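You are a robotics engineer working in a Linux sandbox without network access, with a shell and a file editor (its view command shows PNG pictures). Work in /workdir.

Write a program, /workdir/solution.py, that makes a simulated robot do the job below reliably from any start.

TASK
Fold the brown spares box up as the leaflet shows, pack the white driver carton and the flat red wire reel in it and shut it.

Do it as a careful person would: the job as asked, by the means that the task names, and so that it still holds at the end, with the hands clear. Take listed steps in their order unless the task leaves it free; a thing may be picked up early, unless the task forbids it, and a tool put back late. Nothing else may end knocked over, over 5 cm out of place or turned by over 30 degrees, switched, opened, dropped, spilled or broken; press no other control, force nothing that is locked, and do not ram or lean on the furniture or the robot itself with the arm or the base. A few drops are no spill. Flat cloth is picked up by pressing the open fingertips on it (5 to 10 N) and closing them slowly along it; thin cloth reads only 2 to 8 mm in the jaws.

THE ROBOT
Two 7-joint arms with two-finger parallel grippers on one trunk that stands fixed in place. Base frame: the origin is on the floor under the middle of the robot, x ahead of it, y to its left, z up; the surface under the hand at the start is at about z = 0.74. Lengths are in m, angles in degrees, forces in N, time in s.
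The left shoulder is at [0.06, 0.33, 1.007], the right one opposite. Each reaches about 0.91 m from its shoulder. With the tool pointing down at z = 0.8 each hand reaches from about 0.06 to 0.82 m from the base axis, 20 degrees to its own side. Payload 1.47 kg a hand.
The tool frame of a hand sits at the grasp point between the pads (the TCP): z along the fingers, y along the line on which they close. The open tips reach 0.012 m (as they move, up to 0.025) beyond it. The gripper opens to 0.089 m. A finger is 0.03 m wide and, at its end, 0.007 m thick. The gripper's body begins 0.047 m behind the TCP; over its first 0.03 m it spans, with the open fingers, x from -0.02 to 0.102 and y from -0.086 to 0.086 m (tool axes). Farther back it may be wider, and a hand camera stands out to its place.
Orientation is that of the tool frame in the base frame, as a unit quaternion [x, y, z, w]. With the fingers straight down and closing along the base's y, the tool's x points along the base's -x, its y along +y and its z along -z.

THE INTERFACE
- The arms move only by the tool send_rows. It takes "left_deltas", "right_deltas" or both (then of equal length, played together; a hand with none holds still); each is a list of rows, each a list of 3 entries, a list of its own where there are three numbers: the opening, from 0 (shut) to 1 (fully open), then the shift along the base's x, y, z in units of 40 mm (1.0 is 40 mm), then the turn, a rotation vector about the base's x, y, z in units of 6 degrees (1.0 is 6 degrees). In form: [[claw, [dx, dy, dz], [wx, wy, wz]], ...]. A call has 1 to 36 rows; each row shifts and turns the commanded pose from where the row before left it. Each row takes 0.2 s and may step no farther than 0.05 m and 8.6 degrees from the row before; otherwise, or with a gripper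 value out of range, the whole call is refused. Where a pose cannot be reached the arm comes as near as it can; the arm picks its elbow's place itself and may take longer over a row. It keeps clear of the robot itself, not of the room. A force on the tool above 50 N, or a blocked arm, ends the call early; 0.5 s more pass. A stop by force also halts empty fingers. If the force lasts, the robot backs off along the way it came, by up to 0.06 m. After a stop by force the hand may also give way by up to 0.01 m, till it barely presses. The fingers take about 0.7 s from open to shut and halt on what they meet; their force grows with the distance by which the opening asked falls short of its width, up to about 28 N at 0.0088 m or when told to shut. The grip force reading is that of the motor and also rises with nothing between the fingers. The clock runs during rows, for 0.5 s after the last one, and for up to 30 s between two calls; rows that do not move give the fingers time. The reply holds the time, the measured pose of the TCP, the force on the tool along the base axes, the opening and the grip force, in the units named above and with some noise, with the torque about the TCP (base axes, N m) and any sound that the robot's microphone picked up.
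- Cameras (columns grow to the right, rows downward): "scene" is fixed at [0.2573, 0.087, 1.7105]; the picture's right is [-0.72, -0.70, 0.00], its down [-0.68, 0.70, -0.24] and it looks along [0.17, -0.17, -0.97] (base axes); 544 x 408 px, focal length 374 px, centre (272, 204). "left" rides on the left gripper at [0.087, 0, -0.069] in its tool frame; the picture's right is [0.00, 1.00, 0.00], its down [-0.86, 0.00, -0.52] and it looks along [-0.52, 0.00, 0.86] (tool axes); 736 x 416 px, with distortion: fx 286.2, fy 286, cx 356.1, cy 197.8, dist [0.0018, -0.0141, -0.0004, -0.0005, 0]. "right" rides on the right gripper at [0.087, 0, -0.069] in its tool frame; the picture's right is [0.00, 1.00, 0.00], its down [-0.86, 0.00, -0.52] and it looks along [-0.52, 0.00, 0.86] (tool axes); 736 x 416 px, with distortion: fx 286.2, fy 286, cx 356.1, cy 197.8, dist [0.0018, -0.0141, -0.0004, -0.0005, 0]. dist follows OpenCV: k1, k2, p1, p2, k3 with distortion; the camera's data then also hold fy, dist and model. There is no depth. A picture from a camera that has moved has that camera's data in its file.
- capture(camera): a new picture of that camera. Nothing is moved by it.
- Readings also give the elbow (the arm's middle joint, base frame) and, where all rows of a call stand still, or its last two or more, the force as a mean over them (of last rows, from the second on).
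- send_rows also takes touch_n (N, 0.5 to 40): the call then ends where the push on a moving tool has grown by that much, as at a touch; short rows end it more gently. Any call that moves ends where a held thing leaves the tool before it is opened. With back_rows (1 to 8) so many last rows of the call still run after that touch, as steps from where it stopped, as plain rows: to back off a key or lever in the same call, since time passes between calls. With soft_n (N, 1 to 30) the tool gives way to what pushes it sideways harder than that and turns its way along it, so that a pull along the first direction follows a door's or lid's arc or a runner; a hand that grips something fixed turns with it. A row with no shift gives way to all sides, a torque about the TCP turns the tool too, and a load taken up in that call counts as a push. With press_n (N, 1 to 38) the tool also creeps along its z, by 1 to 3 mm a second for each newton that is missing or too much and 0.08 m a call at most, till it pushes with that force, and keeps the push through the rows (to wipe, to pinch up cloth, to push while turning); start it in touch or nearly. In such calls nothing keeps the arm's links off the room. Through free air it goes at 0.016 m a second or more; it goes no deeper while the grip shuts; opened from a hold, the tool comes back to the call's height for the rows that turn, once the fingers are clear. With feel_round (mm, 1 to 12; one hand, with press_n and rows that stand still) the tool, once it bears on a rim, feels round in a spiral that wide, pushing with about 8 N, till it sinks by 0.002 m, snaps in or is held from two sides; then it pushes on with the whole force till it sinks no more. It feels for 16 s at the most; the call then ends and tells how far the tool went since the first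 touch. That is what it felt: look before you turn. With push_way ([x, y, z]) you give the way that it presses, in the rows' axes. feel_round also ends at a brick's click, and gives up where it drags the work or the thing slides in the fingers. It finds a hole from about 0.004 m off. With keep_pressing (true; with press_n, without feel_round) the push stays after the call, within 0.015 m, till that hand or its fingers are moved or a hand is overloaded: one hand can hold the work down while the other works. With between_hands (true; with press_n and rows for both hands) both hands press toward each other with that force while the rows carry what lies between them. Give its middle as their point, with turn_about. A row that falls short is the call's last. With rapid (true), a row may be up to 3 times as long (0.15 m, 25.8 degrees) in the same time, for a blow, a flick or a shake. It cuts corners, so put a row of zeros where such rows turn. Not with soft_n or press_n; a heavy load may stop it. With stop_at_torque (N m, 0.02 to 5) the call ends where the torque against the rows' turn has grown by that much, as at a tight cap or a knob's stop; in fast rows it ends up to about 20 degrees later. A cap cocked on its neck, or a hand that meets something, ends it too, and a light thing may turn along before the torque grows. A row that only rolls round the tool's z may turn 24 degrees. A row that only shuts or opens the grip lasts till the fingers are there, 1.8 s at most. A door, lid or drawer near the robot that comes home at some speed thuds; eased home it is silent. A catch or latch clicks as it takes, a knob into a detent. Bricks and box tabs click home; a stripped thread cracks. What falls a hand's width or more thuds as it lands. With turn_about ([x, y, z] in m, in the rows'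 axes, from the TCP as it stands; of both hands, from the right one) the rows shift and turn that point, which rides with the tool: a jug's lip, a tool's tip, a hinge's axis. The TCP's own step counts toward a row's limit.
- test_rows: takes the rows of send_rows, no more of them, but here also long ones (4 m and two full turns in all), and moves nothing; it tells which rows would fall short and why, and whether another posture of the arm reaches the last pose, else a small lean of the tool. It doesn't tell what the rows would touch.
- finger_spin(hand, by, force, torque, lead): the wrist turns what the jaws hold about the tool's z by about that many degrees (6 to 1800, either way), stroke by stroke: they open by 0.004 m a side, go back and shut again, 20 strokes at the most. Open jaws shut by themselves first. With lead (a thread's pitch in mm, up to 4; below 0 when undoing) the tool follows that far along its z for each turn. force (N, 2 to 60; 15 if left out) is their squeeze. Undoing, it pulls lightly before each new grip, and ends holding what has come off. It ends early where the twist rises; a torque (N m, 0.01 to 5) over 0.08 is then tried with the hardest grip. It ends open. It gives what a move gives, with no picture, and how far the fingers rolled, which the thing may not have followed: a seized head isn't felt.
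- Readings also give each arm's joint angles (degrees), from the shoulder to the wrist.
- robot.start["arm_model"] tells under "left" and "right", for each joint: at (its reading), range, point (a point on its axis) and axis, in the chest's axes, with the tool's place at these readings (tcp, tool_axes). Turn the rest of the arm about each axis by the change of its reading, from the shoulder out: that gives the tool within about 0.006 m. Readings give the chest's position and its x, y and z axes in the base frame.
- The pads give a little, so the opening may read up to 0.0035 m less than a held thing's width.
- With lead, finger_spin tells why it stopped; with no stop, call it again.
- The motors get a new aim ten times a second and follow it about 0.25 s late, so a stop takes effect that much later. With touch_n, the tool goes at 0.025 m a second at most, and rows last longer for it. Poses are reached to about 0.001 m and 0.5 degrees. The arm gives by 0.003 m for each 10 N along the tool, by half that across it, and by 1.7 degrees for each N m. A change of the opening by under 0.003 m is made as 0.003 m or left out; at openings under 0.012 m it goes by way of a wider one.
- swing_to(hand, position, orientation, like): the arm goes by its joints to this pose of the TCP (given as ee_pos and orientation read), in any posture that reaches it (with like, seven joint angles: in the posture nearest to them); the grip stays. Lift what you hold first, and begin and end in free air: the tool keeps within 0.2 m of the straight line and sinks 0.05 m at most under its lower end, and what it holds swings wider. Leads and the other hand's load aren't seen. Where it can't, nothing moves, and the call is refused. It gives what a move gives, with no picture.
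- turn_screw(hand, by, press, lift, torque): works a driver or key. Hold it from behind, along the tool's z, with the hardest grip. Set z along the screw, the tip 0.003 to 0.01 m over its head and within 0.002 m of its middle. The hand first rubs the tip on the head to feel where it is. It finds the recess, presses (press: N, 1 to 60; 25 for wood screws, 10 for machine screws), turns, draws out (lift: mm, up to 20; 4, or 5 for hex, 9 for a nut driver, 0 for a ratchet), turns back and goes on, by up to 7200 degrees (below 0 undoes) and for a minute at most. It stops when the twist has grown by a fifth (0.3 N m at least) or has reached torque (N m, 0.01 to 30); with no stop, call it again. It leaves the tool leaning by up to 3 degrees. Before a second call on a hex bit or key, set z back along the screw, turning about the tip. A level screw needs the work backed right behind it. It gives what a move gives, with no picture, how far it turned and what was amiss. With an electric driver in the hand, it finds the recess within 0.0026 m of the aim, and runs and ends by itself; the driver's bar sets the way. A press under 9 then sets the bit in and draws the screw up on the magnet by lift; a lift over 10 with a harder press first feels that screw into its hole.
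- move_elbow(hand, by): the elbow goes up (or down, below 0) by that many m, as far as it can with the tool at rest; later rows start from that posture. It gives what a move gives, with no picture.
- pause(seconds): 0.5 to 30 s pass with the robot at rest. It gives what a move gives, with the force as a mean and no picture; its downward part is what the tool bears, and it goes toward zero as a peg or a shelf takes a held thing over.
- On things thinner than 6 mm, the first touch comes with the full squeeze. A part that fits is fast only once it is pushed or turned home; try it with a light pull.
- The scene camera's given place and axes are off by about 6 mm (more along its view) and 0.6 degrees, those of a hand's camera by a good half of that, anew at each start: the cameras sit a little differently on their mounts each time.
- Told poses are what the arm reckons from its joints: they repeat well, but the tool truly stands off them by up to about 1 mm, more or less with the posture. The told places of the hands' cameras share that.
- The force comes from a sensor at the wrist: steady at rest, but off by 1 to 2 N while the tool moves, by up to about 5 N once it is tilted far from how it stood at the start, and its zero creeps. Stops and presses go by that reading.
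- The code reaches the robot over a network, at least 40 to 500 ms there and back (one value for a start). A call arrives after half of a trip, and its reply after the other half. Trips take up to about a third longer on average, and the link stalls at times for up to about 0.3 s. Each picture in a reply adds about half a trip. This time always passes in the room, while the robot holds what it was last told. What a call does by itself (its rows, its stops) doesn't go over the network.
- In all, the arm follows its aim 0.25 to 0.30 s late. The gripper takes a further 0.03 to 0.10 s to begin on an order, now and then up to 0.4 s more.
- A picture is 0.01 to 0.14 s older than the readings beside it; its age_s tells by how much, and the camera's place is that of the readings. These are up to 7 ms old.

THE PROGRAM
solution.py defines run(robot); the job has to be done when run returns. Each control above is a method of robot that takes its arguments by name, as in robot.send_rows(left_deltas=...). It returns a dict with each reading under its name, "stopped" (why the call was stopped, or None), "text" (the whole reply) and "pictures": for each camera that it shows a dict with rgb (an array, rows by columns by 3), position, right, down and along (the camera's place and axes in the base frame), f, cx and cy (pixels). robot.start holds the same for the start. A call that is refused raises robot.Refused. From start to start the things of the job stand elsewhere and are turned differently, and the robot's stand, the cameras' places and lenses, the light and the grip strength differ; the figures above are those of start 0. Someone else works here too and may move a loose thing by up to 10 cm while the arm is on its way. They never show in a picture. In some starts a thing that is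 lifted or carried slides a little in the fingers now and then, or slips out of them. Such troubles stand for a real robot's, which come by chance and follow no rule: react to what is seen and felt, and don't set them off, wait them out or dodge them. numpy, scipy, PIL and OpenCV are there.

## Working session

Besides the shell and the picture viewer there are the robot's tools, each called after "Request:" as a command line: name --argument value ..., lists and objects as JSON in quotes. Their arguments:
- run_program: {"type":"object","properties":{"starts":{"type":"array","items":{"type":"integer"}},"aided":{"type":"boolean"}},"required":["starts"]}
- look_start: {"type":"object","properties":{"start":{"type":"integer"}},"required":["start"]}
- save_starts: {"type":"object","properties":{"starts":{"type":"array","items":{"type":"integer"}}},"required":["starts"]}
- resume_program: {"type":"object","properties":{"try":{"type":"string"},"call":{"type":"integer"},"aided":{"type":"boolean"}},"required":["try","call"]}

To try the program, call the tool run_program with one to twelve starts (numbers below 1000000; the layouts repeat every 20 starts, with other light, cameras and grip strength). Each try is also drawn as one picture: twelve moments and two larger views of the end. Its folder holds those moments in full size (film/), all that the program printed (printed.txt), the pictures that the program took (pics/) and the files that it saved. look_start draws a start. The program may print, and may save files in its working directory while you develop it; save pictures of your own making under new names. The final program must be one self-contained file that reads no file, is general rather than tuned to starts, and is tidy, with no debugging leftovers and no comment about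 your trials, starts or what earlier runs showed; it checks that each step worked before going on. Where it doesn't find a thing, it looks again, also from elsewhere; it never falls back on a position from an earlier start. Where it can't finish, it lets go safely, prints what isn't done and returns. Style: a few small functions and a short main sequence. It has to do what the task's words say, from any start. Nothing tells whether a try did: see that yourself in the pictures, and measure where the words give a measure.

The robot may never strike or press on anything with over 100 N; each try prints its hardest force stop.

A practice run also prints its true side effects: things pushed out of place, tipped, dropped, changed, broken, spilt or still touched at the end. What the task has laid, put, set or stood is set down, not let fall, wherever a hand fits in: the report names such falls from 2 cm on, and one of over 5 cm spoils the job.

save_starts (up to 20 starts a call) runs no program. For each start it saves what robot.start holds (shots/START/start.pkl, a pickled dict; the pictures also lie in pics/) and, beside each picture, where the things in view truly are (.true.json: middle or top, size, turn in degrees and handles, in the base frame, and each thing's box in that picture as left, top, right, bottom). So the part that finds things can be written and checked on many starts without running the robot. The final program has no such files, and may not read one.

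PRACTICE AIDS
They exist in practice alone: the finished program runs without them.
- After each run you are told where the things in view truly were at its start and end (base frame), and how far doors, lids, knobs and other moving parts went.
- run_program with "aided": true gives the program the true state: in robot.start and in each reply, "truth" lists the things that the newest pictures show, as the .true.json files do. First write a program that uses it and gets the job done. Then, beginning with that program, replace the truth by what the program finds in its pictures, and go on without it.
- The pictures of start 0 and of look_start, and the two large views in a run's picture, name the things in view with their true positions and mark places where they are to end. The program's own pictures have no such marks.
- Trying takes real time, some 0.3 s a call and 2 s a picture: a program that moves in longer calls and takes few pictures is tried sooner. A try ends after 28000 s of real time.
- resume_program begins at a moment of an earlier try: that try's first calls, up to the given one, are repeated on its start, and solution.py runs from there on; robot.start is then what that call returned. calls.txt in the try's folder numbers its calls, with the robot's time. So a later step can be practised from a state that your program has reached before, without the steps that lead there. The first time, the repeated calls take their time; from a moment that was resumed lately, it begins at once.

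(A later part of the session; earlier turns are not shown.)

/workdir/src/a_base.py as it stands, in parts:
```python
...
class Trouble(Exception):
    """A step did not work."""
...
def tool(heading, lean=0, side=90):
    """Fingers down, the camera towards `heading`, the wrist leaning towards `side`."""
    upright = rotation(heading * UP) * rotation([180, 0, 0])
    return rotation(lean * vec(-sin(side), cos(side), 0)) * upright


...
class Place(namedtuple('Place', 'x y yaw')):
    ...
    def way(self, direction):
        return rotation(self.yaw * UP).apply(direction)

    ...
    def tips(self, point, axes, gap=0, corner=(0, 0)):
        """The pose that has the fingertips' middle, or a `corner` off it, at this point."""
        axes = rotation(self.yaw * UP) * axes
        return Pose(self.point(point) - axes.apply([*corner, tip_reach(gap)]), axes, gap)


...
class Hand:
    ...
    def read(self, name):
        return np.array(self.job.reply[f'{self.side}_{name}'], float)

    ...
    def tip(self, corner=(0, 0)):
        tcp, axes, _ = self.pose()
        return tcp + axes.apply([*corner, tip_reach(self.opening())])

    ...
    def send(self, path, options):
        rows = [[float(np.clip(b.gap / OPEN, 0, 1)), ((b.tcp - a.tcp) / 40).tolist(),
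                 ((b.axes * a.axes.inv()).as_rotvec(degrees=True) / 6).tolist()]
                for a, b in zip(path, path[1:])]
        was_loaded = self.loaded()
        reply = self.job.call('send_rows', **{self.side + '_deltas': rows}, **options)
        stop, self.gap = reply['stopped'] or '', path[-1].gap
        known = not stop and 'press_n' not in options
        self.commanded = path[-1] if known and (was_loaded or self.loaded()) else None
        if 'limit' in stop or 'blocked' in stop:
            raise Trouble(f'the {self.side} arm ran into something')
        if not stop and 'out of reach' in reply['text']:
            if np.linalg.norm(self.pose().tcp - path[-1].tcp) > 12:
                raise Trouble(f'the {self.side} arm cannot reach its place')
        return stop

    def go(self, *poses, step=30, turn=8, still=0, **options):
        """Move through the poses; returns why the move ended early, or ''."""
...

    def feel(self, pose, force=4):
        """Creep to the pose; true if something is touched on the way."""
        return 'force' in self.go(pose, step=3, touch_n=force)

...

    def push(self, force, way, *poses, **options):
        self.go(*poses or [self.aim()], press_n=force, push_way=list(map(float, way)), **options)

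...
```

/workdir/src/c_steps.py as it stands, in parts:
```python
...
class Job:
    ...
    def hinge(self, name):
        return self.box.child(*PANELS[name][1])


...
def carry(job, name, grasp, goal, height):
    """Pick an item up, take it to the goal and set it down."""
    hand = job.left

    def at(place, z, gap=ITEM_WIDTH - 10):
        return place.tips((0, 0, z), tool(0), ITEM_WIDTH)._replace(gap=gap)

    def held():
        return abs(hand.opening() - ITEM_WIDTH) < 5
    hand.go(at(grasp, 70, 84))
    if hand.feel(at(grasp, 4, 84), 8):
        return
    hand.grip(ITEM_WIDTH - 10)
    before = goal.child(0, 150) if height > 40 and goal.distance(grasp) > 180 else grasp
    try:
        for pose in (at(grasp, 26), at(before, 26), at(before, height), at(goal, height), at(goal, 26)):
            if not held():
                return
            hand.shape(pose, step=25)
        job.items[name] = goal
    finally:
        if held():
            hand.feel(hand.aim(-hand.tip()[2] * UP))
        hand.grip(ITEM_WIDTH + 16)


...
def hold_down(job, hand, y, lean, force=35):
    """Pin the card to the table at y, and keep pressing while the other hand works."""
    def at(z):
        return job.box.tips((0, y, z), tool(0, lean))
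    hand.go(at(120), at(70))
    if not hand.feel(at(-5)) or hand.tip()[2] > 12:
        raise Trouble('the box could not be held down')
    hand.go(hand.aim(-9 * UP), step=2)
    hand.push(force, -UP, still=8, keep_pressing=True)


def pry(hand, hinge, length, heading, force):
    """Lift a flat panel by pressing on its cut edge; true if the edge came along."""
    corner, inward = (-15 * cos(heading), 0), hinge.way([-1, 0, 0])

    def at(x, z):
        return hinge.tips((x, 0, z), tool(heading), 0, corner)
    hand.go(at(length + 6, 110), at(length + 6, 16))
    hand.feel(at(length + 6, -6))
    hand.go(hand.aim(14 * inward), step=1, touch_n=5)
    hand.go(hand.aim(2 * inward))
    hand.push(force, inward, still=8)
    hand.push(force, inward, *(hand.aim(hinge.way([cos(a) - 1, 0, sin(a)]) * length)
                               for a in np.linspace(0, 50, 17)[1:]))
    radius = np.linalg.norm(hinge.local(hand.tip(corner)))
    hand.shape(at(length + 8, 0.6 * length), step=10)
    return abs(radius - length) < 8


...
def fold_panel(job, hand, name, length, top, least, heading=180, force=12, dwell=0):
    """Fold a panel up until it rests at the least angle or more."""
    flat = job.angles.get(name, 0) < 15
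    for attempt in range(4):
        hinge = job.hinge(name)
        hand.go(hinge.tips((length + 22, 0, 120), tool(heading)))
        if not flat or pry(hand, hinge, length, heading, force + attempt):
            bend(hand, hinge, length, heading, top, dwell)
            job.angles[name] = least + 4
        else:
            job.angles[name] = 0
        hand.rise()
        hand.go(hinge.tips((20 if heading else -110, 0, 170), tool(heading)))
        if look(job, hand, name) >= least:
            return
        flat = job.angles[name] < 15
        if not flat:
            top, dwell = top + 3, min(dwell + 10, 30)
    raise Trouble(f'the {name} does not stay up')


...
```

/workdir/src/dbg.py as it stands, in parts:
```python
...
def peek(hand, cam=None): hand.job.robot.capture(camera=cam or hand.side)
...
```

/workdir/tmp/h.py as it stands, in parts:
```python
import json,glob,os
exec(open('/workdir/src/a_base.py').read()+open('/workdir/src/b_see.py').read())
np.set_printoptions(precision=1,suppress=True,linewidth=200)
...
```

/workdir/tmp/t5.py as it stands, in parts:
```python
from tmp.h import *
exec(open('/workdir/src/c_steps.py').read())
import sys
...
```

```bash
cd /workdir && ./lp l . 160
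```

```text
== runs/046_start5
#STEP 0 exp 307
#STEP 5 fold_back_wall 307
310 fold_back_wall r [ -0. -249.7 150. ] F[ 0.4 -0.6 0.2] g0.0
313 straddle l [-0.1 74. 75.4] F[0.4 0.2 0.3] g43.5
314 feel l [-0.2 72. 30.3] F[0.6 0.3 0.3] g43.5
315 hold_front_wall l [-0. 72.2 17.5] F[0.2 0.2 0.3] g16.0
316 grip l [-0. 71.9 17.7] F[0.3 0. 0.5] g9.7
317 fold_back_wall l [-0.5 73.6 17.5] F[ 0.5 -0.6 2.2] g9.7
318 grip l [-0.7 74. 17.7] F[ 0.6 -0.1 0.2] g30.4
321 hold_down l [ -0.4 -164.9 70. ] F[0.4 0.2 0. ] g0.0
322 feel l [ 0.6 -165.1 4.5] F[0.6 0.6 0.5] g0.0 STOP touch
323 hold_down l [ 0.9 -165.5 3.3] F[-3. 4.3 15.3] g0.0
324 push l [ 1.7 -166.7 3.1] F[-8.6 10.4 35.3] g0.0
325 fold_panel r [ -0.3 -343.5 120.3] F[0.1 0.1 0.1] g0.0
326 pry r [ 0. -341.6 16. ] F[-0.3 -0.1 0.2] g0.0
327 feel r [ 0.1 -342.1 0.3] F[-0.1 -0.2 0.2] g0.0 STOP touch
328 pry r [ 0.5 -341.8 0.5] F[-0.2 -0.1 0. ] g0.0 STOP touch
329 pry r [ 0.8 -340.2 0.1] F[-0.2 -0.8 1.4] g0.0
330 push r [ -0.5 -337.7 0.3] F[ -0.7 -12.5 2. ] g0.0
331 push r [ -0.4 -322.4 36. ] F[-1.6 -8.2 4.5] g0.0
332 pry r [ -0. -341.9 28.7] F[ 0.1 -0.1 0.2] g0.0
* pry True
333 bend r [ -0. -340.7 5.3] F[ 0.1 0. -0.2] g0.0
334 bend r [ -0.2 -275. 32.3] F[-0.4 -3. 0. ] g0.0
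335 bend r [ 0.1 -320.6 111.4] F[-0.1 -0.2 0. ] g0.0
337 fold_panel r [ 0.4 -165.3 169.3] F[-0.3 -1.8 -0.6] g0.0
340 shot TRUE fw=90 iw=90.6 fs=89 fl=61 ns=89 wt=88.7 box(375,91,0.0)
* fit_box (376.5,91.6,-0.3) 624 ns=89 fs=89
* fit_angle flap 49.5
* fit_box (376.6,91.6,-0.3) 627 ns=89 fs=89
341 straddle r [ 0.9 -292.5 67.3] F[-0.1 -0. 0.4] g60.4
342 feel r [ -0.8 -292. 21.1] F[0. 0. 0.3] g60.4
343 pinch r [ 0.2 -276.6 17.9] F[-1.3 -4.4 5.3] g3.2
346 straddle l [ 0. 72.9 76.3] F[0.3 0.4 0.2] g44.5
347 feel l [-0.3 72.7 31.2] F[0.3 0.1 0.3] g44.5
348 hold_front_wall l [-0.1 72.8 16.9] F[0.3 0.2 0.3] g16.0
349 grip l [-0.3 72.8 17.2] F[-0. 0.1 0.3] g9.7
350 swing_lid r [ 0.8 -275.4 18. ] F[ 0.4 -1.3 1.1] g2.9
351 grip l [ 0.5 73.6 17.5] F[0.2 0.1 0.1] g30.4
354 hold_down l [ 0.5 -165.4 70.9] F[0.3 0.3 0. ] g0.0
355 feel l [ 1.1 -165.1 4.6] F[0.4 0.9 0.5] g0.0 STOP touch
356 hold_down l [ 1.1 -165.5 3.4] F[-4.3 6.3 15.5] g0.0
357 push l [ 1.2 -165.8 3.1] F[-10.3 12.4 35.1] g0.0
358 grip r [ 0.2 -275.1 22.5] F[ 0. -0.2 -0.1] g60.4
#STEP 6 fold_wings 360
361 fold_wings r [-149.8 -270.4 119.3] F[ 0.1 -0.4 0.3] g0.0
362 fold_panel r [-156.1 -210.1 121. ] F[0.2 0.6 0.2] g0.0
363 pry r [-155.5 -210. 15.3] F[ 0.2 -0.3 -0.2] g0.0
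364 feel r [-154.8 -210.1 0.4] F[ 0.5 -0.2 0.3] g0.0 STOP the force on the tool passed its limit at 50
Stopped: the right arm ran into something. Not done: exp.
```

```bash
cd /workdir && ./ex 046 6 363 <<'E'
h=job.hinge('near wing')
peek(R); peek(R,'scene')
try: R.feel(h.tips((47.5+6,0,-6),tool(180),0,(15,0)))
except Trouble: pass
print(job.reply['stopped']); print(job.reply['text'][:1500])
peek(R); peek(R,'scene')
E
```

```text
046_start5 call 363
```

Request:
resume_program --try "046_start5" --call 363 --aided true

```text
start 5: the program ran to its end; ended at 661 s after 5 calls; force stops 0; side effects: spares box lid is still touched; picture: runs/047_start5/film.png
truly, at the start (base frame, m): brown spares box middle [0.4, -0.166, 0.741], turned -177.0 degrees; white driver carton middle [0.301, 0.095, 0.748], turned 130.0 degrees; brown spares box inside top [0.4, -0.168, 0.743], turned -177.0 degrees; flat red wire reel middle [0.426, 0.161, 0.748], turned -89.0 degrees; brown spares box back wall middle [0.406, -0.27, 0.741], turned to -0.0 degrees (shut 90.0, open 0.0); brown spares box inner wall middle [0.391, -0.001, 0.741], turned to -0.0 degrees (shut 90.0, open 0.0); blue workshop t-shirt middle [0.578, 0.358, 0.784], its own corners (two of the hem, then the upper outer ends) [[0.672, 0.366, 0.744], [0.568, 0.339, 0.742], [0.658, 0.487, 0.752], [0.647, 0.298, 0.741]], the middle of its top edge [0.467, 0.39, 0.744], 12% lying open; brown spares box right back ear middle [0.287, -0.275, 0.741], turned to 0.0 degrees (shut 90.0, open 0.0); brown spares box left back ear middle [0.525, -0.262, 0.741], turned to 0.0 degrees (shut 90.0, open 0.0); brown spares box right side middle [0.281, -0.172, 0.741], turned to -0.0 degrees (shut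 90.0, open 0.0); brown spares box left side middle [0.519, -0.159, 0.741], turned to -0.0 degrees (shut 90.0, open 0.0); brown spares box wall top middle [0.393, -0.031, 0.741], turned to -0.0 degrees (shut 90.0, open 0.0); brown spares box lid middle [0.412, -0.369, 0.741], turned to 0.0 degrees (shut 90.0, open 0.0); brown spares box front wall middle [0.395, -0.062, 0.741], turned to -0.0 degrees (shut 90.0, open 0.0); brown spares box right lid wing middle [0.304, -0.378, 0.741], turned to 0.0 degrees (shut 90.0, open 0.0); brown spares box left lid wing middle [0.52, -0.366, 0.741], turned to 0.0 degrees (shut 90.0, open 0.0)
truly, at the end (base frame, m): brown spares box middle [0.379, 0.09, 0.747], turned 179.0 degrees; white driver carton middle [0.321, 0.317, 0.748], turned -180.0 degrees; flat red wire reel middle [0.322, 0.432, 0.748], turned -89.0 degrees; brown spares box lid middle [0.377, -0.113, 0.741], turned to 0.1 degrees (shut 90.0, open 0.0); brown spares box right lid wing middle [0.269, -0.115, 0.742], turned to 0.4 degrees (shut 90.0, open 0.0); brown spares box back wall middle [0.378, -0.014, 0.741], turned to 3.8 degrees (shut 90.0, open 0.0); brown spares box left back ear middle [0.441, 0.013, 0.769], turned to 85.8 degrees (shut 90.0, open 0.0); brown spares box right back ear middle [0.315, 0.014, 0.769], turned to 85.3 degrees (shut 90.0, open 0.0); brown spares box left lid wing middle [0.484, -0.117, 0.742], turned to 0.3 degrees (shut 90.0, open 0.0); brown spares box lid flap middle [0.376, -0.202, 0.756], turned to 40.7 degrees (shut 90.0, open 0.0); brown spares box left side middle [0.471, 0.087, 0.774], turned to 89.1 degrees (shut 90.0, open 0.0); brown spares box right side middle [0.287, 0.089, 0.774], turned to 89.1 degrees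 (shut 90.0, open 0.0); brown spares box inner wall middle [0.38, 0.158, 0.78], turned to 91.3 degrees (shut 90.0, open 0.0); brown spares box wall top middle [0.38, 0.16, 0.807], turned to 87.9 degrees (shut 90.0, open 0.0); brown spares box front wall middle [0.38, 0.165, 0.78], turned to 89.5 degrees (shut 90.0, open 0.0); brown spares box left front ear middle [0.442, 0.161, 0.78], turned to 89.6 degrees (shut 90.0, open 0.0)
truly, parts that move: brown spares box back wall turns from 90 (shut) to 0 (open) degrees: -0 at the start, -0.1 to 3.8 on the way, 3.8 at the end; brown spares box inner wall turns from 90 (shut) to 0 (open) degrees: -0 at the start, -0 to 91.7 on the way, 91.3 at the end; brown spares box right back ear turns from 90 (shut) to 0 (open) degrees: 0 at the start, 0 to 85.4 on the way, 85.3 at the end; brown spares box left back ear turns from 90 (shut) to 0 (open) degrees: 0 at the start, 0 to 85.9 on the way, 85.8 at the end; brown spares box right side turns from 90 (shut) to 0 (open) degrees: -0 at the start, -0 to 89.2 on the way, 89.1 at the end; brown spares box left side turns from 90 (shut) to 0 (open) degrees: -0 at the start, -0 to 89.2 on the way, 89.1 at the end; brown spares box wall top turns from 90 (shut) to 0 (open) degrees: -0 at the start, -0 to 89.2 on the way, 87.9 at the end; brown spares box lid turns from 90 (shut) to 0 (open) degrees: 0 at the start, -1 to 0.1 on the way, 0.1 at the end
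```

```bash
cd /workdir && ./lg l | cut -c1-400; ./mont l -4 -3 -2 -1
```

```text
== runs/047_start5
#STEP 0 exp 363
364 exp TRUE bw=4 fw=90 iw=91.3 fs=89 fl=41 ns=89 wt=87.9 box(379,90,-1.0, tilt 4)
365 exp TRUE bw=4 fw=90 iw=91.3 fs=89 fl=41 ns=89 wt=87.9 box(379,90,-1.0, tilt 4)
366 feel<exp r [-154.9 -210.2 0.2] F[-0.2 -0. 0.1] g0.0 STOP touch
stopped in row 8 (right hand): the force on the tool changed by as much as was asked; the commanded pose now lies on the row's line, as far along as the tool got
time_s: 660.7
left_ee_pos: [0.3774, -0.0662, 0.7658]
left_orientation: [0.984, -0.005, 0.001, 0.179]
left_ft_force: [-9.4, 11.5, 33.7]
left_still pressing with: 35
left_ft_torque: [0.0, 0.3, -0.09]
left_opening: 0.0
left_gripper_force: 19.6
left_joint angles: [45.2, 21.8, 5.9, 130.7, 43.7, 15.7, 8.9]
left_elbow: [0.1672, 0.2151, 1.26]
right_ee_pos: [0.2205, -0.1178, 0.7645]
right_orientation: [1.0, -0.003, 0.002, -0.001]
right_ft_force: [-0.2, 0.0, 0.1]
right_ft_torque: [0.0, -0.03, 0.0]
right_opening: 0.0
right_gripper_force: 21.0
right_joint angles: [32.1, -11.5, 24.8, 170.0, 13.5, 20.8, 44.0]
right_elbow: [0.038, -0.3182, 1.304]
right joints allow a turn about the tool's z of: [150.0, -270.0]
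chest position: [-0.0006, 0.0003, 1.0068]
chest axes: [[1.0, 0.0, 0.0006], [0.0, 1.0, -0.0003], [-0.0006, 0.0003, 1.0]]
stopped in row 8 (right hand): the force on the tool changed by as much as was asked; the commanded pose now lies on the row's line, as far along as the tool got
367 exp TRUE bw=4 fw=90 iw=91.3 fs=89 fl=41 ns=89 wt=87.9 box(379,90,-1.0, tilt 4)
368 exp TRUE bw=4 fw=90 iw=91.3 fs=89 fl=41 ns=89 wt=87.9 box(379,90,-1.0, tilt 4)
The box is folded, packed and shut.
```

View /workdir/tmp/m.png

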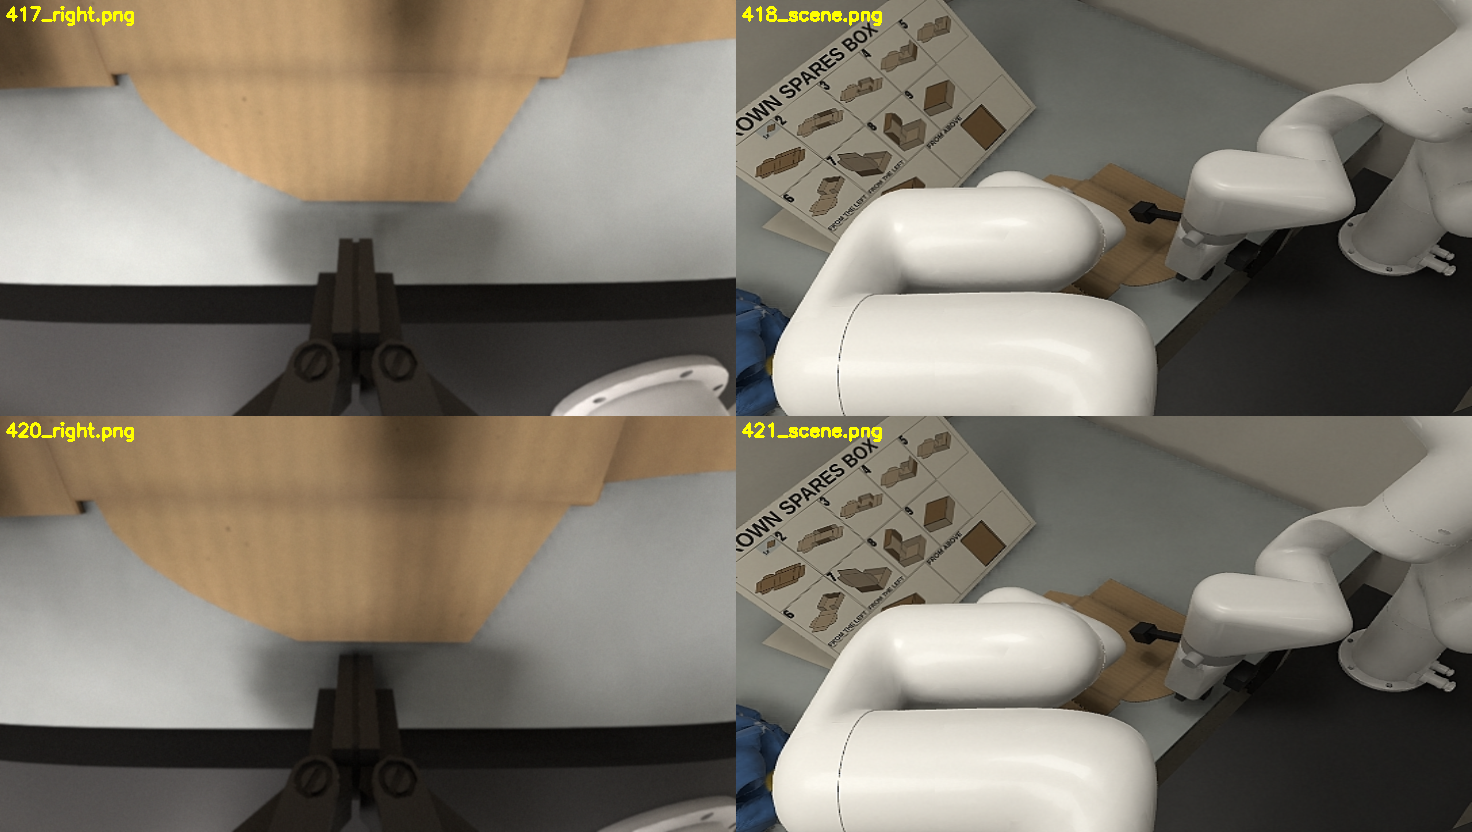

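```bash
cd /workdir && python3 - <<'E'
s=open('src/a_base.py').read()
old=s[s.index('    def feel('):s.index('    def push(')]
new='''    def feel(self, pose, force=4, step=1.2):
        """Creep to the pose; true if something is touched on the way."""
        return 'force' in self.go(pose, step=step, touch_n=force)

    def lower(self, pose):
        """Creep to a pose that should be free."""
        if self.feel(pose, 10, step=3):
            raise Trouble(f'the {self.side} hand met something on its way down')

'''
s=s.replace(old,new)
s=s.replace("if 'limit' in stop or 'blocked' in stop:","if 'blocked' in stop or 'limit' in stop and 'touch_n' not in options:")
open('src/a_base.py','w').write(s)
s=open('src/c_steps.py').read()
s=s.replace("""    if not hand.feel(at(-5)) or hand.tip()[2] > 12:
""","""    hand.lower(at(16))
    if not hand.feel(at(-5)):
""")
s=s.replace("hand.go(at(length + 6, 110), at(length + 6, 16))","hand.go(at(length + 6, 110), at(length + 6, 25))\n    hand.lower(at(length + 6, 7))")
s=s.replace("hinge.tips((20 if heading else -110, 0, 170), tool(heading))","hinge.tips((20 if heading else -30, 0, 170), tool(heading))")
s=s.replace("if hand.feel(at(grasp, 4, 84), 8):","if hand.feel(at(grasp, 4, 84), 8, step=3):")
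open('src/c_steps.py','w').write(s)
E
./bd 046 6
```

```text
046_start5 call 360
```

Request:
resume_program --try "046_start5" --call 360 --aided true

```text
start 5: the program ran to its end; ended at 901 s after 130 calls; force stops 0; side effects: none; picture: runs/048_start5/film.png
truly, at the start (base frame, m): brown spares box middle [0.4, -0.166, 0.741], turned -177.0 degrees; white driver carton middle [0.301, 0.095, 0.748], turned 130.0 degrees; brown spares box inside top [0.4, -0.168, 0.743], turned -177.0 degrees; flat red wire reel middle [0.426, 0.161, 0.748], turned -89.0 degrees; brown spares box back wall middle [0.406, -0.27, 0.741], turned to -0.0 degrees (shut 90.0, open 0.0); brown spares box inner wall middle [0.391, -0.001, 0.741], turned to -0.0 degrees (shut 90.0, open 0.0); blue workshop t-shirt middle [0.578, 0.358, 0.784], its own corners (two of the hem, then the upper outer ends) [[0.672, 0.366, 0.744], [0.568, 0.339, 0.742], [0.658, 0.487, 0.752], [0.647, 0.298, 0.741]], the middle of its top edge [0.467, 0.39, 0.744], 12% lying open; brown spares box right back ear middle [0.287, -0.275, 0.741], turned to 0.0 degrees (shut 90.0, open 0.0); brown spares box left back ear middle [0.525, -0.262, 0.741], turned to 0.0 degrees (shut 90.0, open 0.0); brown spares box right side middle [0.281, -0.172, 0.741], turned to -0.0 degrees (shut 90.0, open 0.0); brown spares box left side middle [0.519, -0.159, 0.741], turned to -0.0 degrees (shut 90.0, open 0.0); brown spares box wall top middle [0.393, -0.031, 0.741], turned to -0.0 degrees (shut 90.0, open 0.0); brown spares box lid middle [0.412, -0.369, 0.741], turned to 0.0 degrees (shut 90.0, open 0.0); brown spares box front wall middle [0.395, -0.062, 0.741], turned to -0.0 degrees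 (shut 90.0, open 0.0); brown spares box right lid wing middle [0.304, -0.378, 0.741], turned to 0.0 degrees (shut 90.0, open 0.0); brown spares box left lid wing middle [0.52, -0.366, 0.741], turned to 0.0 degrees (shut 90.0, open 0.0)
truly, at the end (base frame, m): brown spares box middle [0.381, 0.089, 0.741], turned -180.0 degrees; white driver carton middle [0.347, 0.091, 0.751], turned 180.0 degrees; brown spares box inside top [0.381, 0.087, 0.743], turned -180.0 degrees; flat red wire reel middle [0.424, 0.092, 0.751], turned -89.0 degrees; brown spares box right back ear middle [0.318, 0.013, 0.769], turned to 85.2 degrees (shut 90.0, open 0.0); brown spares box left back ear middle [0.443, 0.014, 0.769], turned to 85.7 degrees (shut 90.0, open 0.0); brown spares box back wall middle [0.381, -0.015, 0.743], turned to 3.0 degrees (shut 90.0, open 0.0); brown spares box left lid wing middle [0.471, -0.117, 0.766], turned to 82.7 degrees (shut 90.0, open 0.0); brown spares box lid middle [0.381, -0.114, 0.745], turned to -2.6 degrees (shut 90.0, open 0.0); brown spares box right lid wing middle [0.29, -0.118, 0.765], turned to 78.7 degrees (shut 90.0, open 0.0); brown spares box right side middle [0.289, 0.089, 0.769], turned to 89.1 degrees (shut 90.0, open 0.0); brown spares box left side middle [0.473, 0.089, 0.769], turned to 89.1 degrees (shut 90.0, open 0.0); brown spares box wall top middle [0.381, 0.162, 0.797], turned to 87.6 degrees (shut 90.0, open 0.0); brown spares box lid flap middle [0.381, -0.203, 0.761], turned to 42.0 degrees (shut 90.0, open 0.0); brown spares box inner wall middle [0.381, 0.159, 0.77], turned to 91.6 degrees (shut 90.0, open 0.0); brown spares box front wall middle [0.381, 0.166, 0.769], turned to 89.5 degrees (shut 90.0, open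 0.0)
truly, parts that move: brown spares box back wall turns from 90 (shut) to 0 (open) degrees: -0 at the start, -1.3 to 25.8 on the way, 3 at the end; brown spares box inner wall turns from 90 (shut) to 0 (open) degrees: -0 at the start, -0 to 92.1 on the way, 91.6 at the end; brown spares box right back ear turns from 90 (shut) to 0 (open) degrees: 0 at the start, 0 to 85.4 on the way, 85.2 at the end; brown spares box left back ear turns from 90 (shut) to 0 (open) degrees: 0 at the start, 0 to 85.9 on the way, 85.7 at the end; brown spares box right side turns from 90 (shut) to 0 (open) degrees: -0 at the start, -0 to 89.2 on the way, 89.1 at the end; brown spares box left side turns from 90 (shut) to 0 (open) degrees: -0 at the start, -0 to 89.2 on the way, 89.1 at the end; brown spares box wall top turns from 90 (shut) to 0 (open) degrees: -0 at the start, -0 to 89.2 on the way, 87.6 at the end; brown spares box lid turns from 90 (shut) to 0 (open) degrees: 0 at the start, -2.6 to 5.4 on the way, -2.6 at the end
```

```bash
cd /workdir && ./lp l . 160
```

```text
== runs/048_start5
#STEP 6 fold_wings 360
361 fold_wings r [-149.9 -270.4 119.7] F[ 0. -0.2 0.1] g0.0
362 fold_panel r [-156.4 -210.8 120.3] F[-0.4 -0. 0.1] g0.0
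363 pry r [-155.4 -209.8 26.1] F[-0.4 0.1 -0.2] g0.0
364 feel r [-155. -210.5 6.4] F[-0.4 -0. 0.2] g0.0
365 feel r [-156. -210. 0.3] F[-0.1 -0.2 0. ] g0.0 STOP touch
366 pry r [-150. -209.5 0.4] F[ 0.1 0. -0.1] g0.0 STOP touch
367 pry r [-148.2 -210.2 0.4] F[-0.1 -0.2 0.1] g0.0
368 push r [-145.4 -211.6 0.2] F[-12.2 -0.9 5.6] g0.0
369 push r [-127.3 -212.3 35.9] F[-7.1 -3.2 2.7] g0.0
370 pry r [-155.6 -207.6 30.2] F[0.1 0.1 0.1] g0.0
* pry True
371 bend r [-154.6 -207.7 5.9] F[-0.1 -0.1 0.1] g0.0
372 bend r [ -68.1 -209.4 18.8] F[-1.5 0.6 3. ] g0.0
373 bend r [-131.9 -210.3 112. ] F[-0. 0.1 -0.1] g0.0
375 fold_panel r [-107.4 -208.5 169.7] F[-0.1 -0.1 -0.1] g0.0
378 shot TRUE bw=4 fw=90 iw=91.3 fs=89 fl=41 nw=79 ns=89 wt=87.9 box(382,88,0.0, tilt 4)
* fit_box (381.3,88.5,-0.2) 412 ns=89 fs=89
* fit_angle near wing 79.5
* fit_box (381.4,88.5,-0.2) 468 ns=88 fs=89
379 turn_round r [ -0.2 -311.1 130.6] F[-0.2 0.3 0.1] g0.0
380 fold_panel r [ 157.3 -209.1 120. ] F[ 0.2 -0.2 0. ] g0.0
381 pry r [ 156.1 -211.4 25. ] F[ 0.1 -0.2 -0.2] g0.0
382 feel r [ 154.8 -209.4 6. ] F[-0.1 -0.2 -0.1] g0.0
383 feel r [ 154.9 -208.8 0.3] F[-0.1 -0. 0.3] g0.0 STOP touch
384 pry r [ 149.2 -209. 0.2] F[1.9 0. 0.7] g0.0 STOP touch
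385 pry r [ 149.3 -209.3 1.2] F[5.5 0.9 0. ] g0.0
386 push r [ 149. -209.3 3.2] F[11.3 1.1 -0.1] g0.0
387 push r [ 128.1 -209.2 40.2] F[6.2 0. 3. ] g0.0
388 pry r [ 153.6 -210. 25.2] F[-0.8 -0.1 0.4] g0.0
* pry True
389 bend r [ 152.9 -210.1 2.4] F[ 0. -0.1 -0.2] g0.0
390 bend r [ 69.4 -210. 16.5] F[ 2. -1.3 2.7] g0.0
391 bend r [ 131.8 -209.7 110.6] F[-0.3 -0. -0.1] g0.0
393 fold_panel r [ 106.4 -210.1 170.1] F[-0.4 0.1 0. ] g0.0
396 shot TRUE bw=4 fw=90 iw=91.3 fw=83 fs=89 fl=41 nw=79 ns=89 wt=87.9 box(382,87,0.0, tilt 4)
* fit_box (383.6,86.7,-0.4) 444 ns=88 fs=86
* fit_angle far wing 82.5
* fit_box (382.5,86.4,-0.1) 444 ns=88 fs=85
397 turn_round r [ -0.8 -310.4 130.4] F[ 0.2 -0.2 0.1] g0.0
#STEP 7 lift_lid 397
398 straddle r [ 0.6 -292.5 65.5] F[-0.2 -0. -0.1] g60.0
399 feel r [ 0.7 -293.3 22.7] F[0.1 0.2 0.1] g60.0
400 pinch r [ 0.9 -273.7 18.6] F[ 0.1 -0.8 1. ] g3.2
403 straddle l [ 0.7 72.7 76.7] F[0.1 0.3 0.2] g44.5
404 feel l [ 0.9 72.6 29.7] F[ 0.4 -0.1 0.4] g44.1
405 hold_front_wall l [-0.7 71.9 16.5] F[0.6 0.2 0.5] g16.0
406 grip l [-0.3 73.4 16.9] F[0.1 3.1 0.2] g9.1
407 swing_lid r [ -0.4 -247.2 117.2] F[ 0.1 -4.1 2.1] g2.9
408 lift_lid r [ -0.3 -244.4 118.4] F[-0.2 -0.2 -0.1] g50.0
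413 grip l [-0.3 72.5 17.8] F[0.3 0. 0.2] g40.5
416 lift_lid l [ 19.9 -30.6 188.8] F[0.5 0.3 0.1] g0.0
419 shot TRUE bw=7 fw=90 iw=91.5 fw=83 fs=89 l=-2 fl=42 ns=89 wt=87.8 box(381,88,0.0)
* fit_box (381.3,89.1,0.4) 641 ns=89 fs=87
* fit_angle back wall 6.0
* fit_box (380.2,90.2,-0.0) 1324 ns=89 fs=86
#STEP 8 pack 419
421 sight l [-58.8 228.9 130.7] F[-0. 0.4 0.1] g84.4
423 shot TRUE fw=90 iw=91.5 fw=83 fs=89 l=-2 fl=42 nw=79 ns=89 wt=87.8 box(381,88,0.0) carton(321,317,0.0) e reel(322,432,91.0)
* sight carton (320.0,317.8,0.0)
424 carry l [-60.7 227.9 78.9] F[ 0.2 -0.1 0.1] g84.4
425 feel l [-60.4 227.8 11.9] F[0.4 0.2 0.2] g84.4
426 grip l [-60.5 227.8 3.4] F[0.4 0. 0.5] g51.1
427 carry l [-60.2 227.7 25.6] F[0.4 0. 0. ] g51.1
428 carry l [-35. 149.7 26.5] F[ 0.5 0. -0.1] g51.1
429 carry l [-35. 150.2 76.4] F[-0.1 0.1 -0.3] g51.1
430 carry l [-35.1 -0.5 74.7] F[0.3 0.2 0.1] g51.1
431 carry l [-34.9 0.1 25.9] F[0.3 0.3 0. ] g51.1
432 feel l [-34.4 -0.3 6.4] F[ 0.5 -0.1 0.7] g51.1 STOP touch
433 grip l [-34.4 -0.3 9.9] F[0.4 0.2 0.3] g68.0
436 sight l [-34. 0.3 129.6] F[0.6 0.1 0.2] g84.0
438 shot TRUE bw=7 fw=90 iw=91.5 fs=89 l=-2 fl=42 nw=79 ns=89 wt=87.8 box(381,87,0.0) carton(347,90,0.0) e reel(322,432,91.0)
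* sight carton (344.9,90.2,-1.1)
440 sight l [-60.4 344.4 129.4] F[0.5 0.1 0.2] g84.0
442 shot TRUE bw=7 fw=90 iw=91.5 fw=83 fs=89 l=-2 fl=42 nw=79 ns=89 wt=87.8 box(381,87,0.0) e reel(322,432,91.0)
* sight reel (320.0,433.0,0.0)
443 carry l [-60.2 343.7 78.3] F[0.3 0.1 0.2] g84.0
444 feel l [-59.8 343.4 11.8] F[0.3 0.2 0.2] g84.0
445 grip l [-60. 343.3 3.6] F[0.4 0.2 0.4] g52.1
446 carry l [-60.2 342.6 25.6] F[ 0.6 0.1 -0.2] g52.1
447 carry l [ 42.3 150.7 25.7] F[ 0.6 0.4 -0.2] g52.1
448 carry l [ 42.3 150. 76.6] F[ 0.5 0.1 -0.1] g52.1
449 carry l [41.1 -0.9 75.6] F[0.5 0.1 0.1] g52.1
450 carry l [43. 0.9 25.9] F[0.7 0. 0.3] g52.1
451 feel l [42.7 0.7 6.8] F[0.4 0. 0.6] g52.1 STOP touch
452 grip l [42.8 0.7 10. ] F[0.7 0.1 0.2] g67.6
455 sight l [ 42.5 -0.9 130.8] F[0.4 0.3 0.2] g84.7
457 shot TRUE bw=7 fw=90 iw=91.5 fw=83 fs=89 l=-2 fl=42 ns=89 wt=87.8 box(381,87,0.0) carton(347,90,0.0) e reel(424,91,91.0)
* sight reel (422.0,92.0,-0.0)
#STEP 9 shut_lid 457
458 shut_lid l [ 19.8 -30.1 190.4] F[0.5 0.1 0.2] g0.0
461 shot TRUE bw=7 fw=90 iw=91.5 fw=83 fs=89 l=-2 fl=42 ns=89 wt=87.8 box(381,87,0.0) carton(347,90,0.0) e reel(424,91,91.0)
* fit_box (380.4,90.0,-0.0) 1329 ns=90 fs=87
* fit_angle back wall 6.0
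* fit_box (380.4,90.0,-0.0) 1330 ns=90 fs=87
462 shut_lid l [ -0.3 113.2 27.1] F[-0. 0.2 -0.1] g30.4
463 shut_lid l [-0.3 91.5 27.9] F[ 0.4 0.6 -0.5] g30.4
464 shut_lid r [ 1.4 -351.2 6.4] F[-1.3 -4.1 8.5] g61.2
465 shut_lid r [ 0.7 -104.1 170.5] F[-0.1 -0. 0. ] g60.4
466 shut_lid r [ -0.1 -71. 171. ] F[ 0. -0.2 0.1] g60.4
467 shut_lid r [ 0.1 -72. 145.3] F[-0.1 -0. 0.2] g60.4
468 shut_lid r [ -0.2 -82. 117.4] F[-0.1 -0. 0.1] g60.4
469 shut_lid r [ 0.4 -86. 92.9] F[-0.1 0.2 0.2] g60.4
470 shut_lid r [ -0.4 -71.8 86.3] F[0.1 0. 0.1] g60.4
471 shut_lid r [ 0.3 -64.8 80.3] F[-0.2 -0.1 0.2] g60.4
472 shut_lid r [ -0.2 -57.2 72.4] F[-0.1 0.1 0. ] g60.4
473 shut_lid r [ 0.6 -51.7 63.7] F[-0.1 0.1 0.2] g60.4
474 shut_lid l [ -0.4 130.1 89.7] F[ 0.4 0. -0.3] g30.4
475 shut_lid l [ 0.1 77.6 63.2] F[0.7 0.3 0. ] g30.4
476 shut_lid r [ 0.1 -51.9 53.3] F[0.2 0. 0.3] g60.4
477 shut_lid l [ -0.8 163.8 136.9] F[0.4 0.1 0. ] g30.4
478 shut_lid r [ -0.5 -51.7 38.5] F[-0.1 -0.1 0.2] g60.4
483 shut_lid r [ 0.1 -129.5 189.6] F[-0. 0.3 0. ] g0.0
486 shot TRUE bw=3 fw=90 iw=91.6 fw=83 fs=89 l=-3 fl=42 nw=79 ns=89 wt=87.6 box(381,89,0.0) carton(347,91,0.0) e reel(424,92,91.0)
* fit_box (380.5,92.2,-0.1) 186 ns=90 fs=87
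* fit_angle lid 75.0
* fit_box (380.0,92.2,-0.1) 236 ns=91 fs=87
Stopped: the lid stands open. Not done: shut the lid.
487 grip r [ 0.7 -131.7 189.6] F[0.1 0.1 0.1] g0.0
489 grip l [ 9.4 238.2 232.4] F[0.4 0.1 0.3] g50.3
```

```bash
cd /workdir && ls runs/00[1-4]*/pics | head -60; ls pics film 2>/dev/null | head; for f in 17 18 19 20 21; do echo "--- e$f"; cat dev/e$f.py | cut -c1-220; done
```

```text
runs/002_start0/pics:
000_left.json
000_left.png
000_right.json
000_right.png
000_scene.json
000_scene.png
003_right.json
003_right.png
006_right.json
006_right.png
008_right.json
008_right.png
011_right.json
011_right.png
013_right.json
013_right.png
016_right.json
016_right.png
020_right.json
020_right.png
022_right.json
022_right.png
025_right.json
025_right.png

runs/003_start0/pics:
000_left.json
000_left.png
000_right.json
000_right.png
000_scene.json
000_scene.png
004_left.json
004_left.png
006_left.json
006_left.png
010_left.json
010_left.png
013_left.json
013_left.png
017_left.json
017_left.png
019_left.json
019_left.png
022_left.json
022_left.png
024_left.json
024_left.png

runs/004_start0/pics:
000_left.json
000_left.png
000_right.json
000_right.png
000_scene.json
000_scene.png
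014_scene.json
014_scene.png
016_left.json
film

pics:
--- e17
def run(robot):
    b = Bot(robot); b.snap('right'); b.boxframe(); h = 'right'
    b.go(right=[tipat([-160,-225,110], tool(DOWN,[1,0,0]))])
    pry(b, h, (-134.5,-222), (-1,0), 47.5, 12, 50)
    fold(b, h, (-87,-222), (-1,0), 47.5, 20, 158, 0)
    turn(b, h, [0,-290,130], [(1,1),(0,1)])
    turn(b, h, [160,-225,110], [(-1,1),(-1,0)])
    pry(b, h, (134.5,-222), (1,0), 47.5, 12, 50)
    fold(b, h, (87,-222), (1,0), 47.5, 20, 158, 0)
    b.snap('scene')
    fin()
--- e18
def pack(b, name, w, u, long):
    t = b.truth[name]; c = b.F.inv().apply(A(*t['centre'])*1000-b.o); a = np.radians((t['yaw']+90) % 180-90) if long else 0
    R = tool(DOWN, [np.cos(a), np.sin(a), 0]); R0 = tool(DOWN, [1,0,0]); print(t)
    T = lambda p, R, g: tipat(p, R, w)[:2]+(g,)
    b.go(left=[T([*c[:2],110], R, 80)]); b.snap('left'); b.go(left=[T([*c[:2],3], R, 80)])
    b.go(left=[(None,None,w-10)], still=3, tag='grip')
    b.go(left=[T([*c[:2],110], R, w-10), T([u,0,110], R0, w-10)]); b.snap('left')
    b.go(left=[T([u,0,14], R0, w-10)])
    b.go(left=[T([u,0,0], R0, w-10)], step=2, touch_n=4, tag='down')
    b.go(left=[(None,None,w+14)], still=3); up(b, 'left', 110); b.snap('left')
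def run(robot):
    b = Bot(robot); b.snap('scene'); b.snap('right'); b.boxframe(); h = 'right'; b.F = Rot.identity()
    R = tool(DOWN, [1,0,0])
    turn(b, h, [0,-290,130], [(-1,1),(0,1)])
    turn(b, h, [0,-295,110], [(1,1),(1,0)])
    b.go(right=[tipat([0,-295,100], R, 60)]); b.go(right=[tipat([0,-295,18], R, 60)])
    b.go(right=[tipat([0,-275,18], R, 0)], step=4, still=4, tag='pinch')
    up(b, 'left', 120, (0,40))
    b.go(left=[tipat([0,73,110], R, 50)]); b.go(left=[tipat([0,73,22], R, 50)])
    b.go(left=[tipat([0,73,22], R, 10)[:2]+(0,)], still=4, tag='pinch'); b.snap('left')
    def at(a):
        Q = tool(Z(0,1,a/3), [1,0,0])
        return tipat(A(0,-76.5-198*np.cos(np.radians(a)),1.5+198*np.sin(np.radians(a)))-Q.apply([0,0,16.5]), Q, 0)
    b.go(right=[at(t) for t in np.arange(6,97,6)], still=2, tag='up'); b.snap(h); b.snap('scene')
    b.go(right=[at(t) for t in np.arange(90,47,-6)], still=2, tag='back'); b.snap(h)
    b.go(right=[(None,None,50)], still=3); up(b, h, 70, (0,-20)); b.snap(h); b.snap('scene')
    b.go(right=[tipat([0,-300,260], R, 60)])
    b.go(left=[(None,None,40)], still=3); up(b, 'left', 100); b.snap('left')
    pack(b, 'white driver carton', 52, -35, True)
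    pack(b, 'flat red wire reel', 52, 42, False)
    b.snap('scene')
    fin()
--- e19
cs = lambda a: A(0, np.cos(np.radians(a)), np.sin(np.radians(a)))
H = A(0,-76.5,56.5)
Lc = lambda p, lean: tipat(p, tool(Z(0,1,lean), [0,1,0]), 0, (-15,0,0))
F1 = lambda p, lean, g=60, o=0: tipat(p, tool(Z(0,-1,lean), [1,0,0]), g, (0,-g/2-o,0))
def onlid(a, x=55, lam=30):
    return F1(H+x*cs(a)+cs(a+90)*(1.5+max(0, 6*np.sin(np.radians(a-lam)))), lam)
def run(robot):
    b = Bot(robot); b.snap('scene'); b.snap('left'); b.boxframe(); b.F = Rot.identity()
    turn(b, 'left', [0,130,130], [(1,1),(0,1)])
    b.go(left=[Lc([0,100,100],30), Lc([0,100,35],30), Lc([0,78.5,35],30)], step=20, tag='stop')
    b.go(right=[F1([0,-300,200],10), F1([0,-300,80],10)])
    edge = lambda a: A(0,-76.5,1.5)+198*cs(180-a)+2*cs(270-a)
    pts = [F1(edge(a)+[0,0,-8], 10+a/3.5, 60, 6) for a in np.arange(28,92,7)]
    b.go(right=pts, step=15, still=2, tag='90'); b.snap('scene')
    for a, x in ((75,135),(72,110),(72,80),(70,55),(55,55),(45,55),(35,55),(25,55)):
        b.go(right=[onlid(a,x,35)], step=5, still=2, tag=f'a{a} {x}', touch_n=12); b.snap('scene')
        if b.st['stopped']: break
    fin()
--- e20
cs = lambda a: A(0, np.cos(np.radians(a)), np.sin(np.radians(a)))
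H = A(0,-76.5,56.5)
Lc = lambda p, lean: tipat(p, tool(Z(0,1,lean), [0,1,0]), 0, (-15,0,0))
F1 = lambda p, lean, g=60, o=0: tipat(p, tool(Z(0,-1,lean), [1,0,0]), g, (0,-g/2-o,0))
def run(robot):
    b = Bot(robot); b.snap('scene'); b.boxframe(); b.F = Rot.identity(); b.gap['right'] = 60
    b.go(left=[Lc([0,115,45],30), Lc([0,115,92],10)], step=20, tag='out'); b.snap('scene')
    G = H+143.5*cs(26)
    b.go(left=[Lc(G+46*cs(d)+[0,0,-10], 10) for d in np.arange(-21,-70,-8)]+[Lc([0,62,66],10)], step=6, still=2, tag='tuck'); b.snap('scene'); b.snap('left')
    p = b.aim('right')[0]; z0 = 55*np.sin(np.radians(26))
    for a in (20,15):
        b.go(right=[(p+[0,0,52*np.sin(np.radians(a))-z0],None,None)], left=[Lc([0,62+(26-a)/4,66],10)], step=2, still=2, tag=f'a{a}'); b.snap('scene')
    b.go(left=[Lc([0,100,80],10), Lc([0,120,120],10)], step=10); b.snap('scene')
    for a in (5,0,-2):
        b.go(right=[(p+[0,0,50*np.sin(np.radians(a))-z0],None,None)], step=2, still=2, tag=f'a{a}'); b.snap('scene')
    up(b, 'right', 80, (0,-50)); b.snap('scene'); b.take(b.r.pause(seconds=20)); b.snap('scene'); b.snap('left'); b.snap('right')
    fin()
--- e21
import re
def run(robot):
    b = Bot(robot); b.o = A(0,0,740); h = 'right'
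    def test(pts, tag):
        rows = b.rows(h, pts, 10, 6)[0]
        n = len(rows)
        rows = b.rows(h, pts, 10, 6, [3]*(len(pts)-1)+[36-3*(len(pts)-1)])[0]
        r = robot.test_rows(right_deltas=rows); print(tag, r['text'][:330].replace('\n',' '))
    R = tool(DOWN,[1,0,0])
    b.swing(h, *tipat([340,-250,120], R)[:2])
    for y in (-130,-180,-230,-280,-330):
        test([tipat([330,y,5],R), tipat([165,y,5],R)], f'y{y}')
    R6 = tool(Z(-1,0,6),[1,0,0])
    for y in (-230,-280):
        test([tipat([330,y,14],R6), tipat([165,y,14],R6)], f'lean y{y}')
    b.go(right=[tipat([300,-270,30],R)]); b.go(right=[tipat([225,-270,12],R)], step=8, tag='in'); b.snap('scene')
    b.go(right=[tipat([300,-270,60],R)], step=8, tag='out')
    b.go(right=[tipat([400,-270,130],R)])
    turn(b, h, [450,-200,130], [(1,1),(0,1),(-1,1),(-1,0)]); b.show('far',[h])
    R = tool(DOWN,[-1,0,0])
    test([tipat([550,-200,5],R), tipat([550,-530,5],R)], 'far')
    fin()
```

```bash
cd /workdir && python3 - <<'E'
import cv2,glob,numpy as np
fs=sorted(glob.glob('runs/003_start0/pics/0[0-2][1-9]_left.png'))+sorted(glob.glob('runs/002_start0/pics/0[0-2][1-9]_right.png'))
print(fs)
ims=[cv2.resize(cv2.imread(f),(368,208)) for f in fs[:12]]
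while len(ims)%4: ims.append(ims[0]*0)
cv2.imwrite('tmp/m.png',np.vstack([np.hstack(ims[i:i+4]) for i in range(0,len(ims),4)]))
E
cat rect.py | head -30
```

```text
['runs/003_start0/pics/004_left.png', 'runs/003_start0/pics/006_left.png', 'runs/003_start0/pics/013_left.png', 'runs/003_start0/pics/017_left.png', 'runs/003_start0/pics/019_left.png', 'runs/003_start0/pics/022_left.png', 'runs/003_start0/pics/024_left.png', 'runs/002_start0/pics/003_right.png', 'runs/002_start0/pics/006_right.png', 'runs/002_start0/pics/008_right.png', 'runs/002_start0/pics/011_right.png', 'runs/002_start0/pics/013_right.png', 'runs/002_start0/pics/016_right.png', 'runs/002_start0/pics/022_right.png', 'runs/002_start0/pics/025_right.png']
import json,numpy as np,cv2
def load(p):
    c=json.load(open(p+'.json')); c['rgb']=cv2.imread(p+'.png'); return c
def project(c,P):
    Q=(P-np.array(c['position']))@np.array([c['right'],c['down'],c['along']]).T
    x,y=Q[...,0]/Q[...,2],Q[...,1]/Q[...,2]
    if 'dist' in c:
        k1,k2,p1,p2,k3=c['dist']; r=x*x+y*y; g=1+k1*r+k2*r*r+k3*r**3
        x,y=x*g+2*p1*x*y+p2*(r+2*x*x),y*g+p1*(r+2*y*y)+2*p2*x*y
    return np.stack([c['f']*x+c['cx'],c.get('fy',c['f'])*y+c['cy']],-1)
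if __name__=='__main__':
    a=np.radians(-11.1); c0=np.array([0.463,-0.128])
    s=3
    vv=np.arange(220,-360,-1/s); uu=np.arange(170,-170,-1/s)
    V,U=np.meshgrid(vv,uu)
    P=np.stack([c0[0]+(U*np.cos(a)-V*np.sin(a))/1000,c0[1]+(U*np.sin(a)+V*np.cos(a))/1000,0*U+0.743],-1)
    for i in (20,22,25):
        c=load(f'runs/002_start0/pics/{i:03d}_right')
        m=project(c,P).astype(np.float32)-0.5
        im=cv2.remap(c['rgb'],m[...,0],m[...,1],cv2.INTER_CUBIC)
        for v in range(200,-360,-20):
            x=int((220-v)*s); 
            cv2.putText(im,str(v),(x-12,15),0,0.4,(255,0,0),1)
            for u in range(160,-170,-20):
                y=int((170-u)*s); cv2.circle(im,(x,y),1,(255,0,0),-1)
        for u in range(160,-170,-20):
            y=int((170-u)*s);cv2.putText(im,str(u),(0,y+4),0,0.4,(255,0,0),1)
        cv2.imwrite(f'tmp/r{i}.png',im)
```

View /workdir/tmp/m.png

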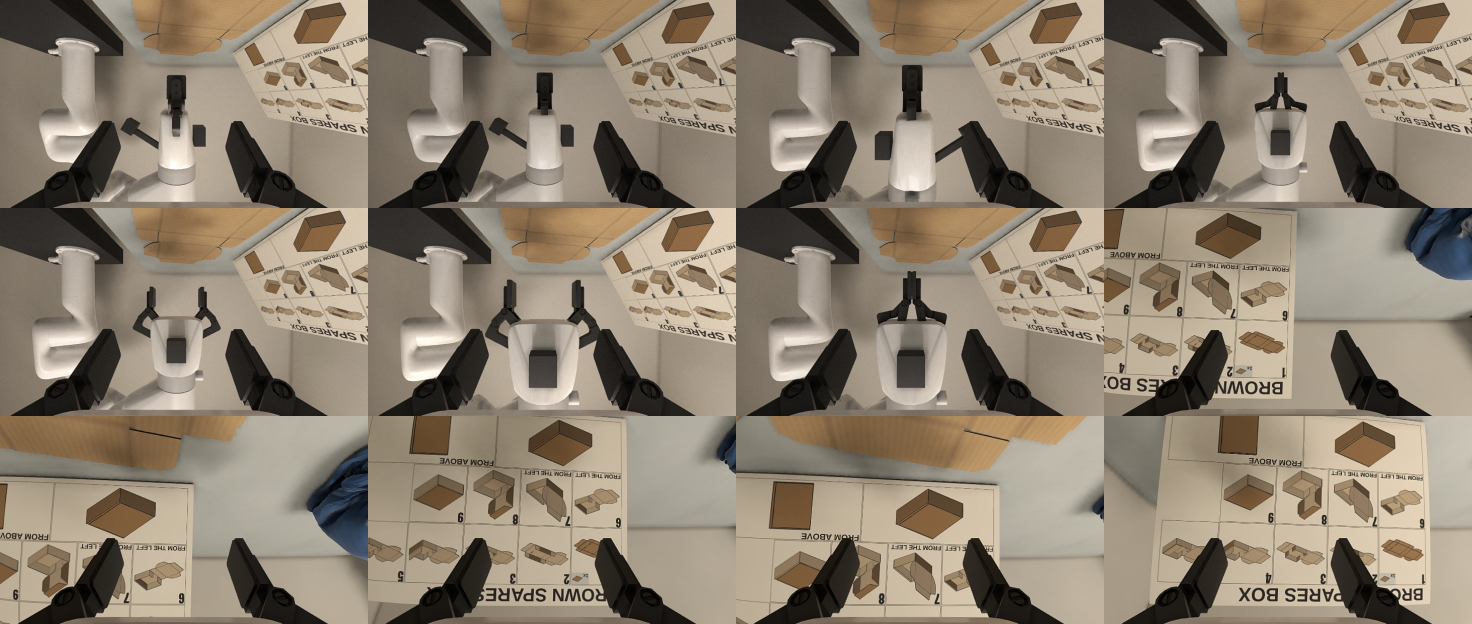

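```bash
cd /workdir && python3 - <<'E'
import cv2,glob,numpy as np
a=cv2.imread('runs/002_start0/pics/013_right.png')[::-1,::-1]
b=cv2.imread('runs/002_start0/pics/006_right.png')[::-1,::-1]
c=cv2.imread('runs/002_start0/pics/008_right.png')[::-1,::-1]
cv2.imwrite('tmp/m.png',np.vstack([cv2.resize(x[20:300,130:680],None,fx=2.3,fy=2.3,interpolation=cv2.INTER_CUBIC) for x in (a,c)]))
E
```

```text
(no output)
```

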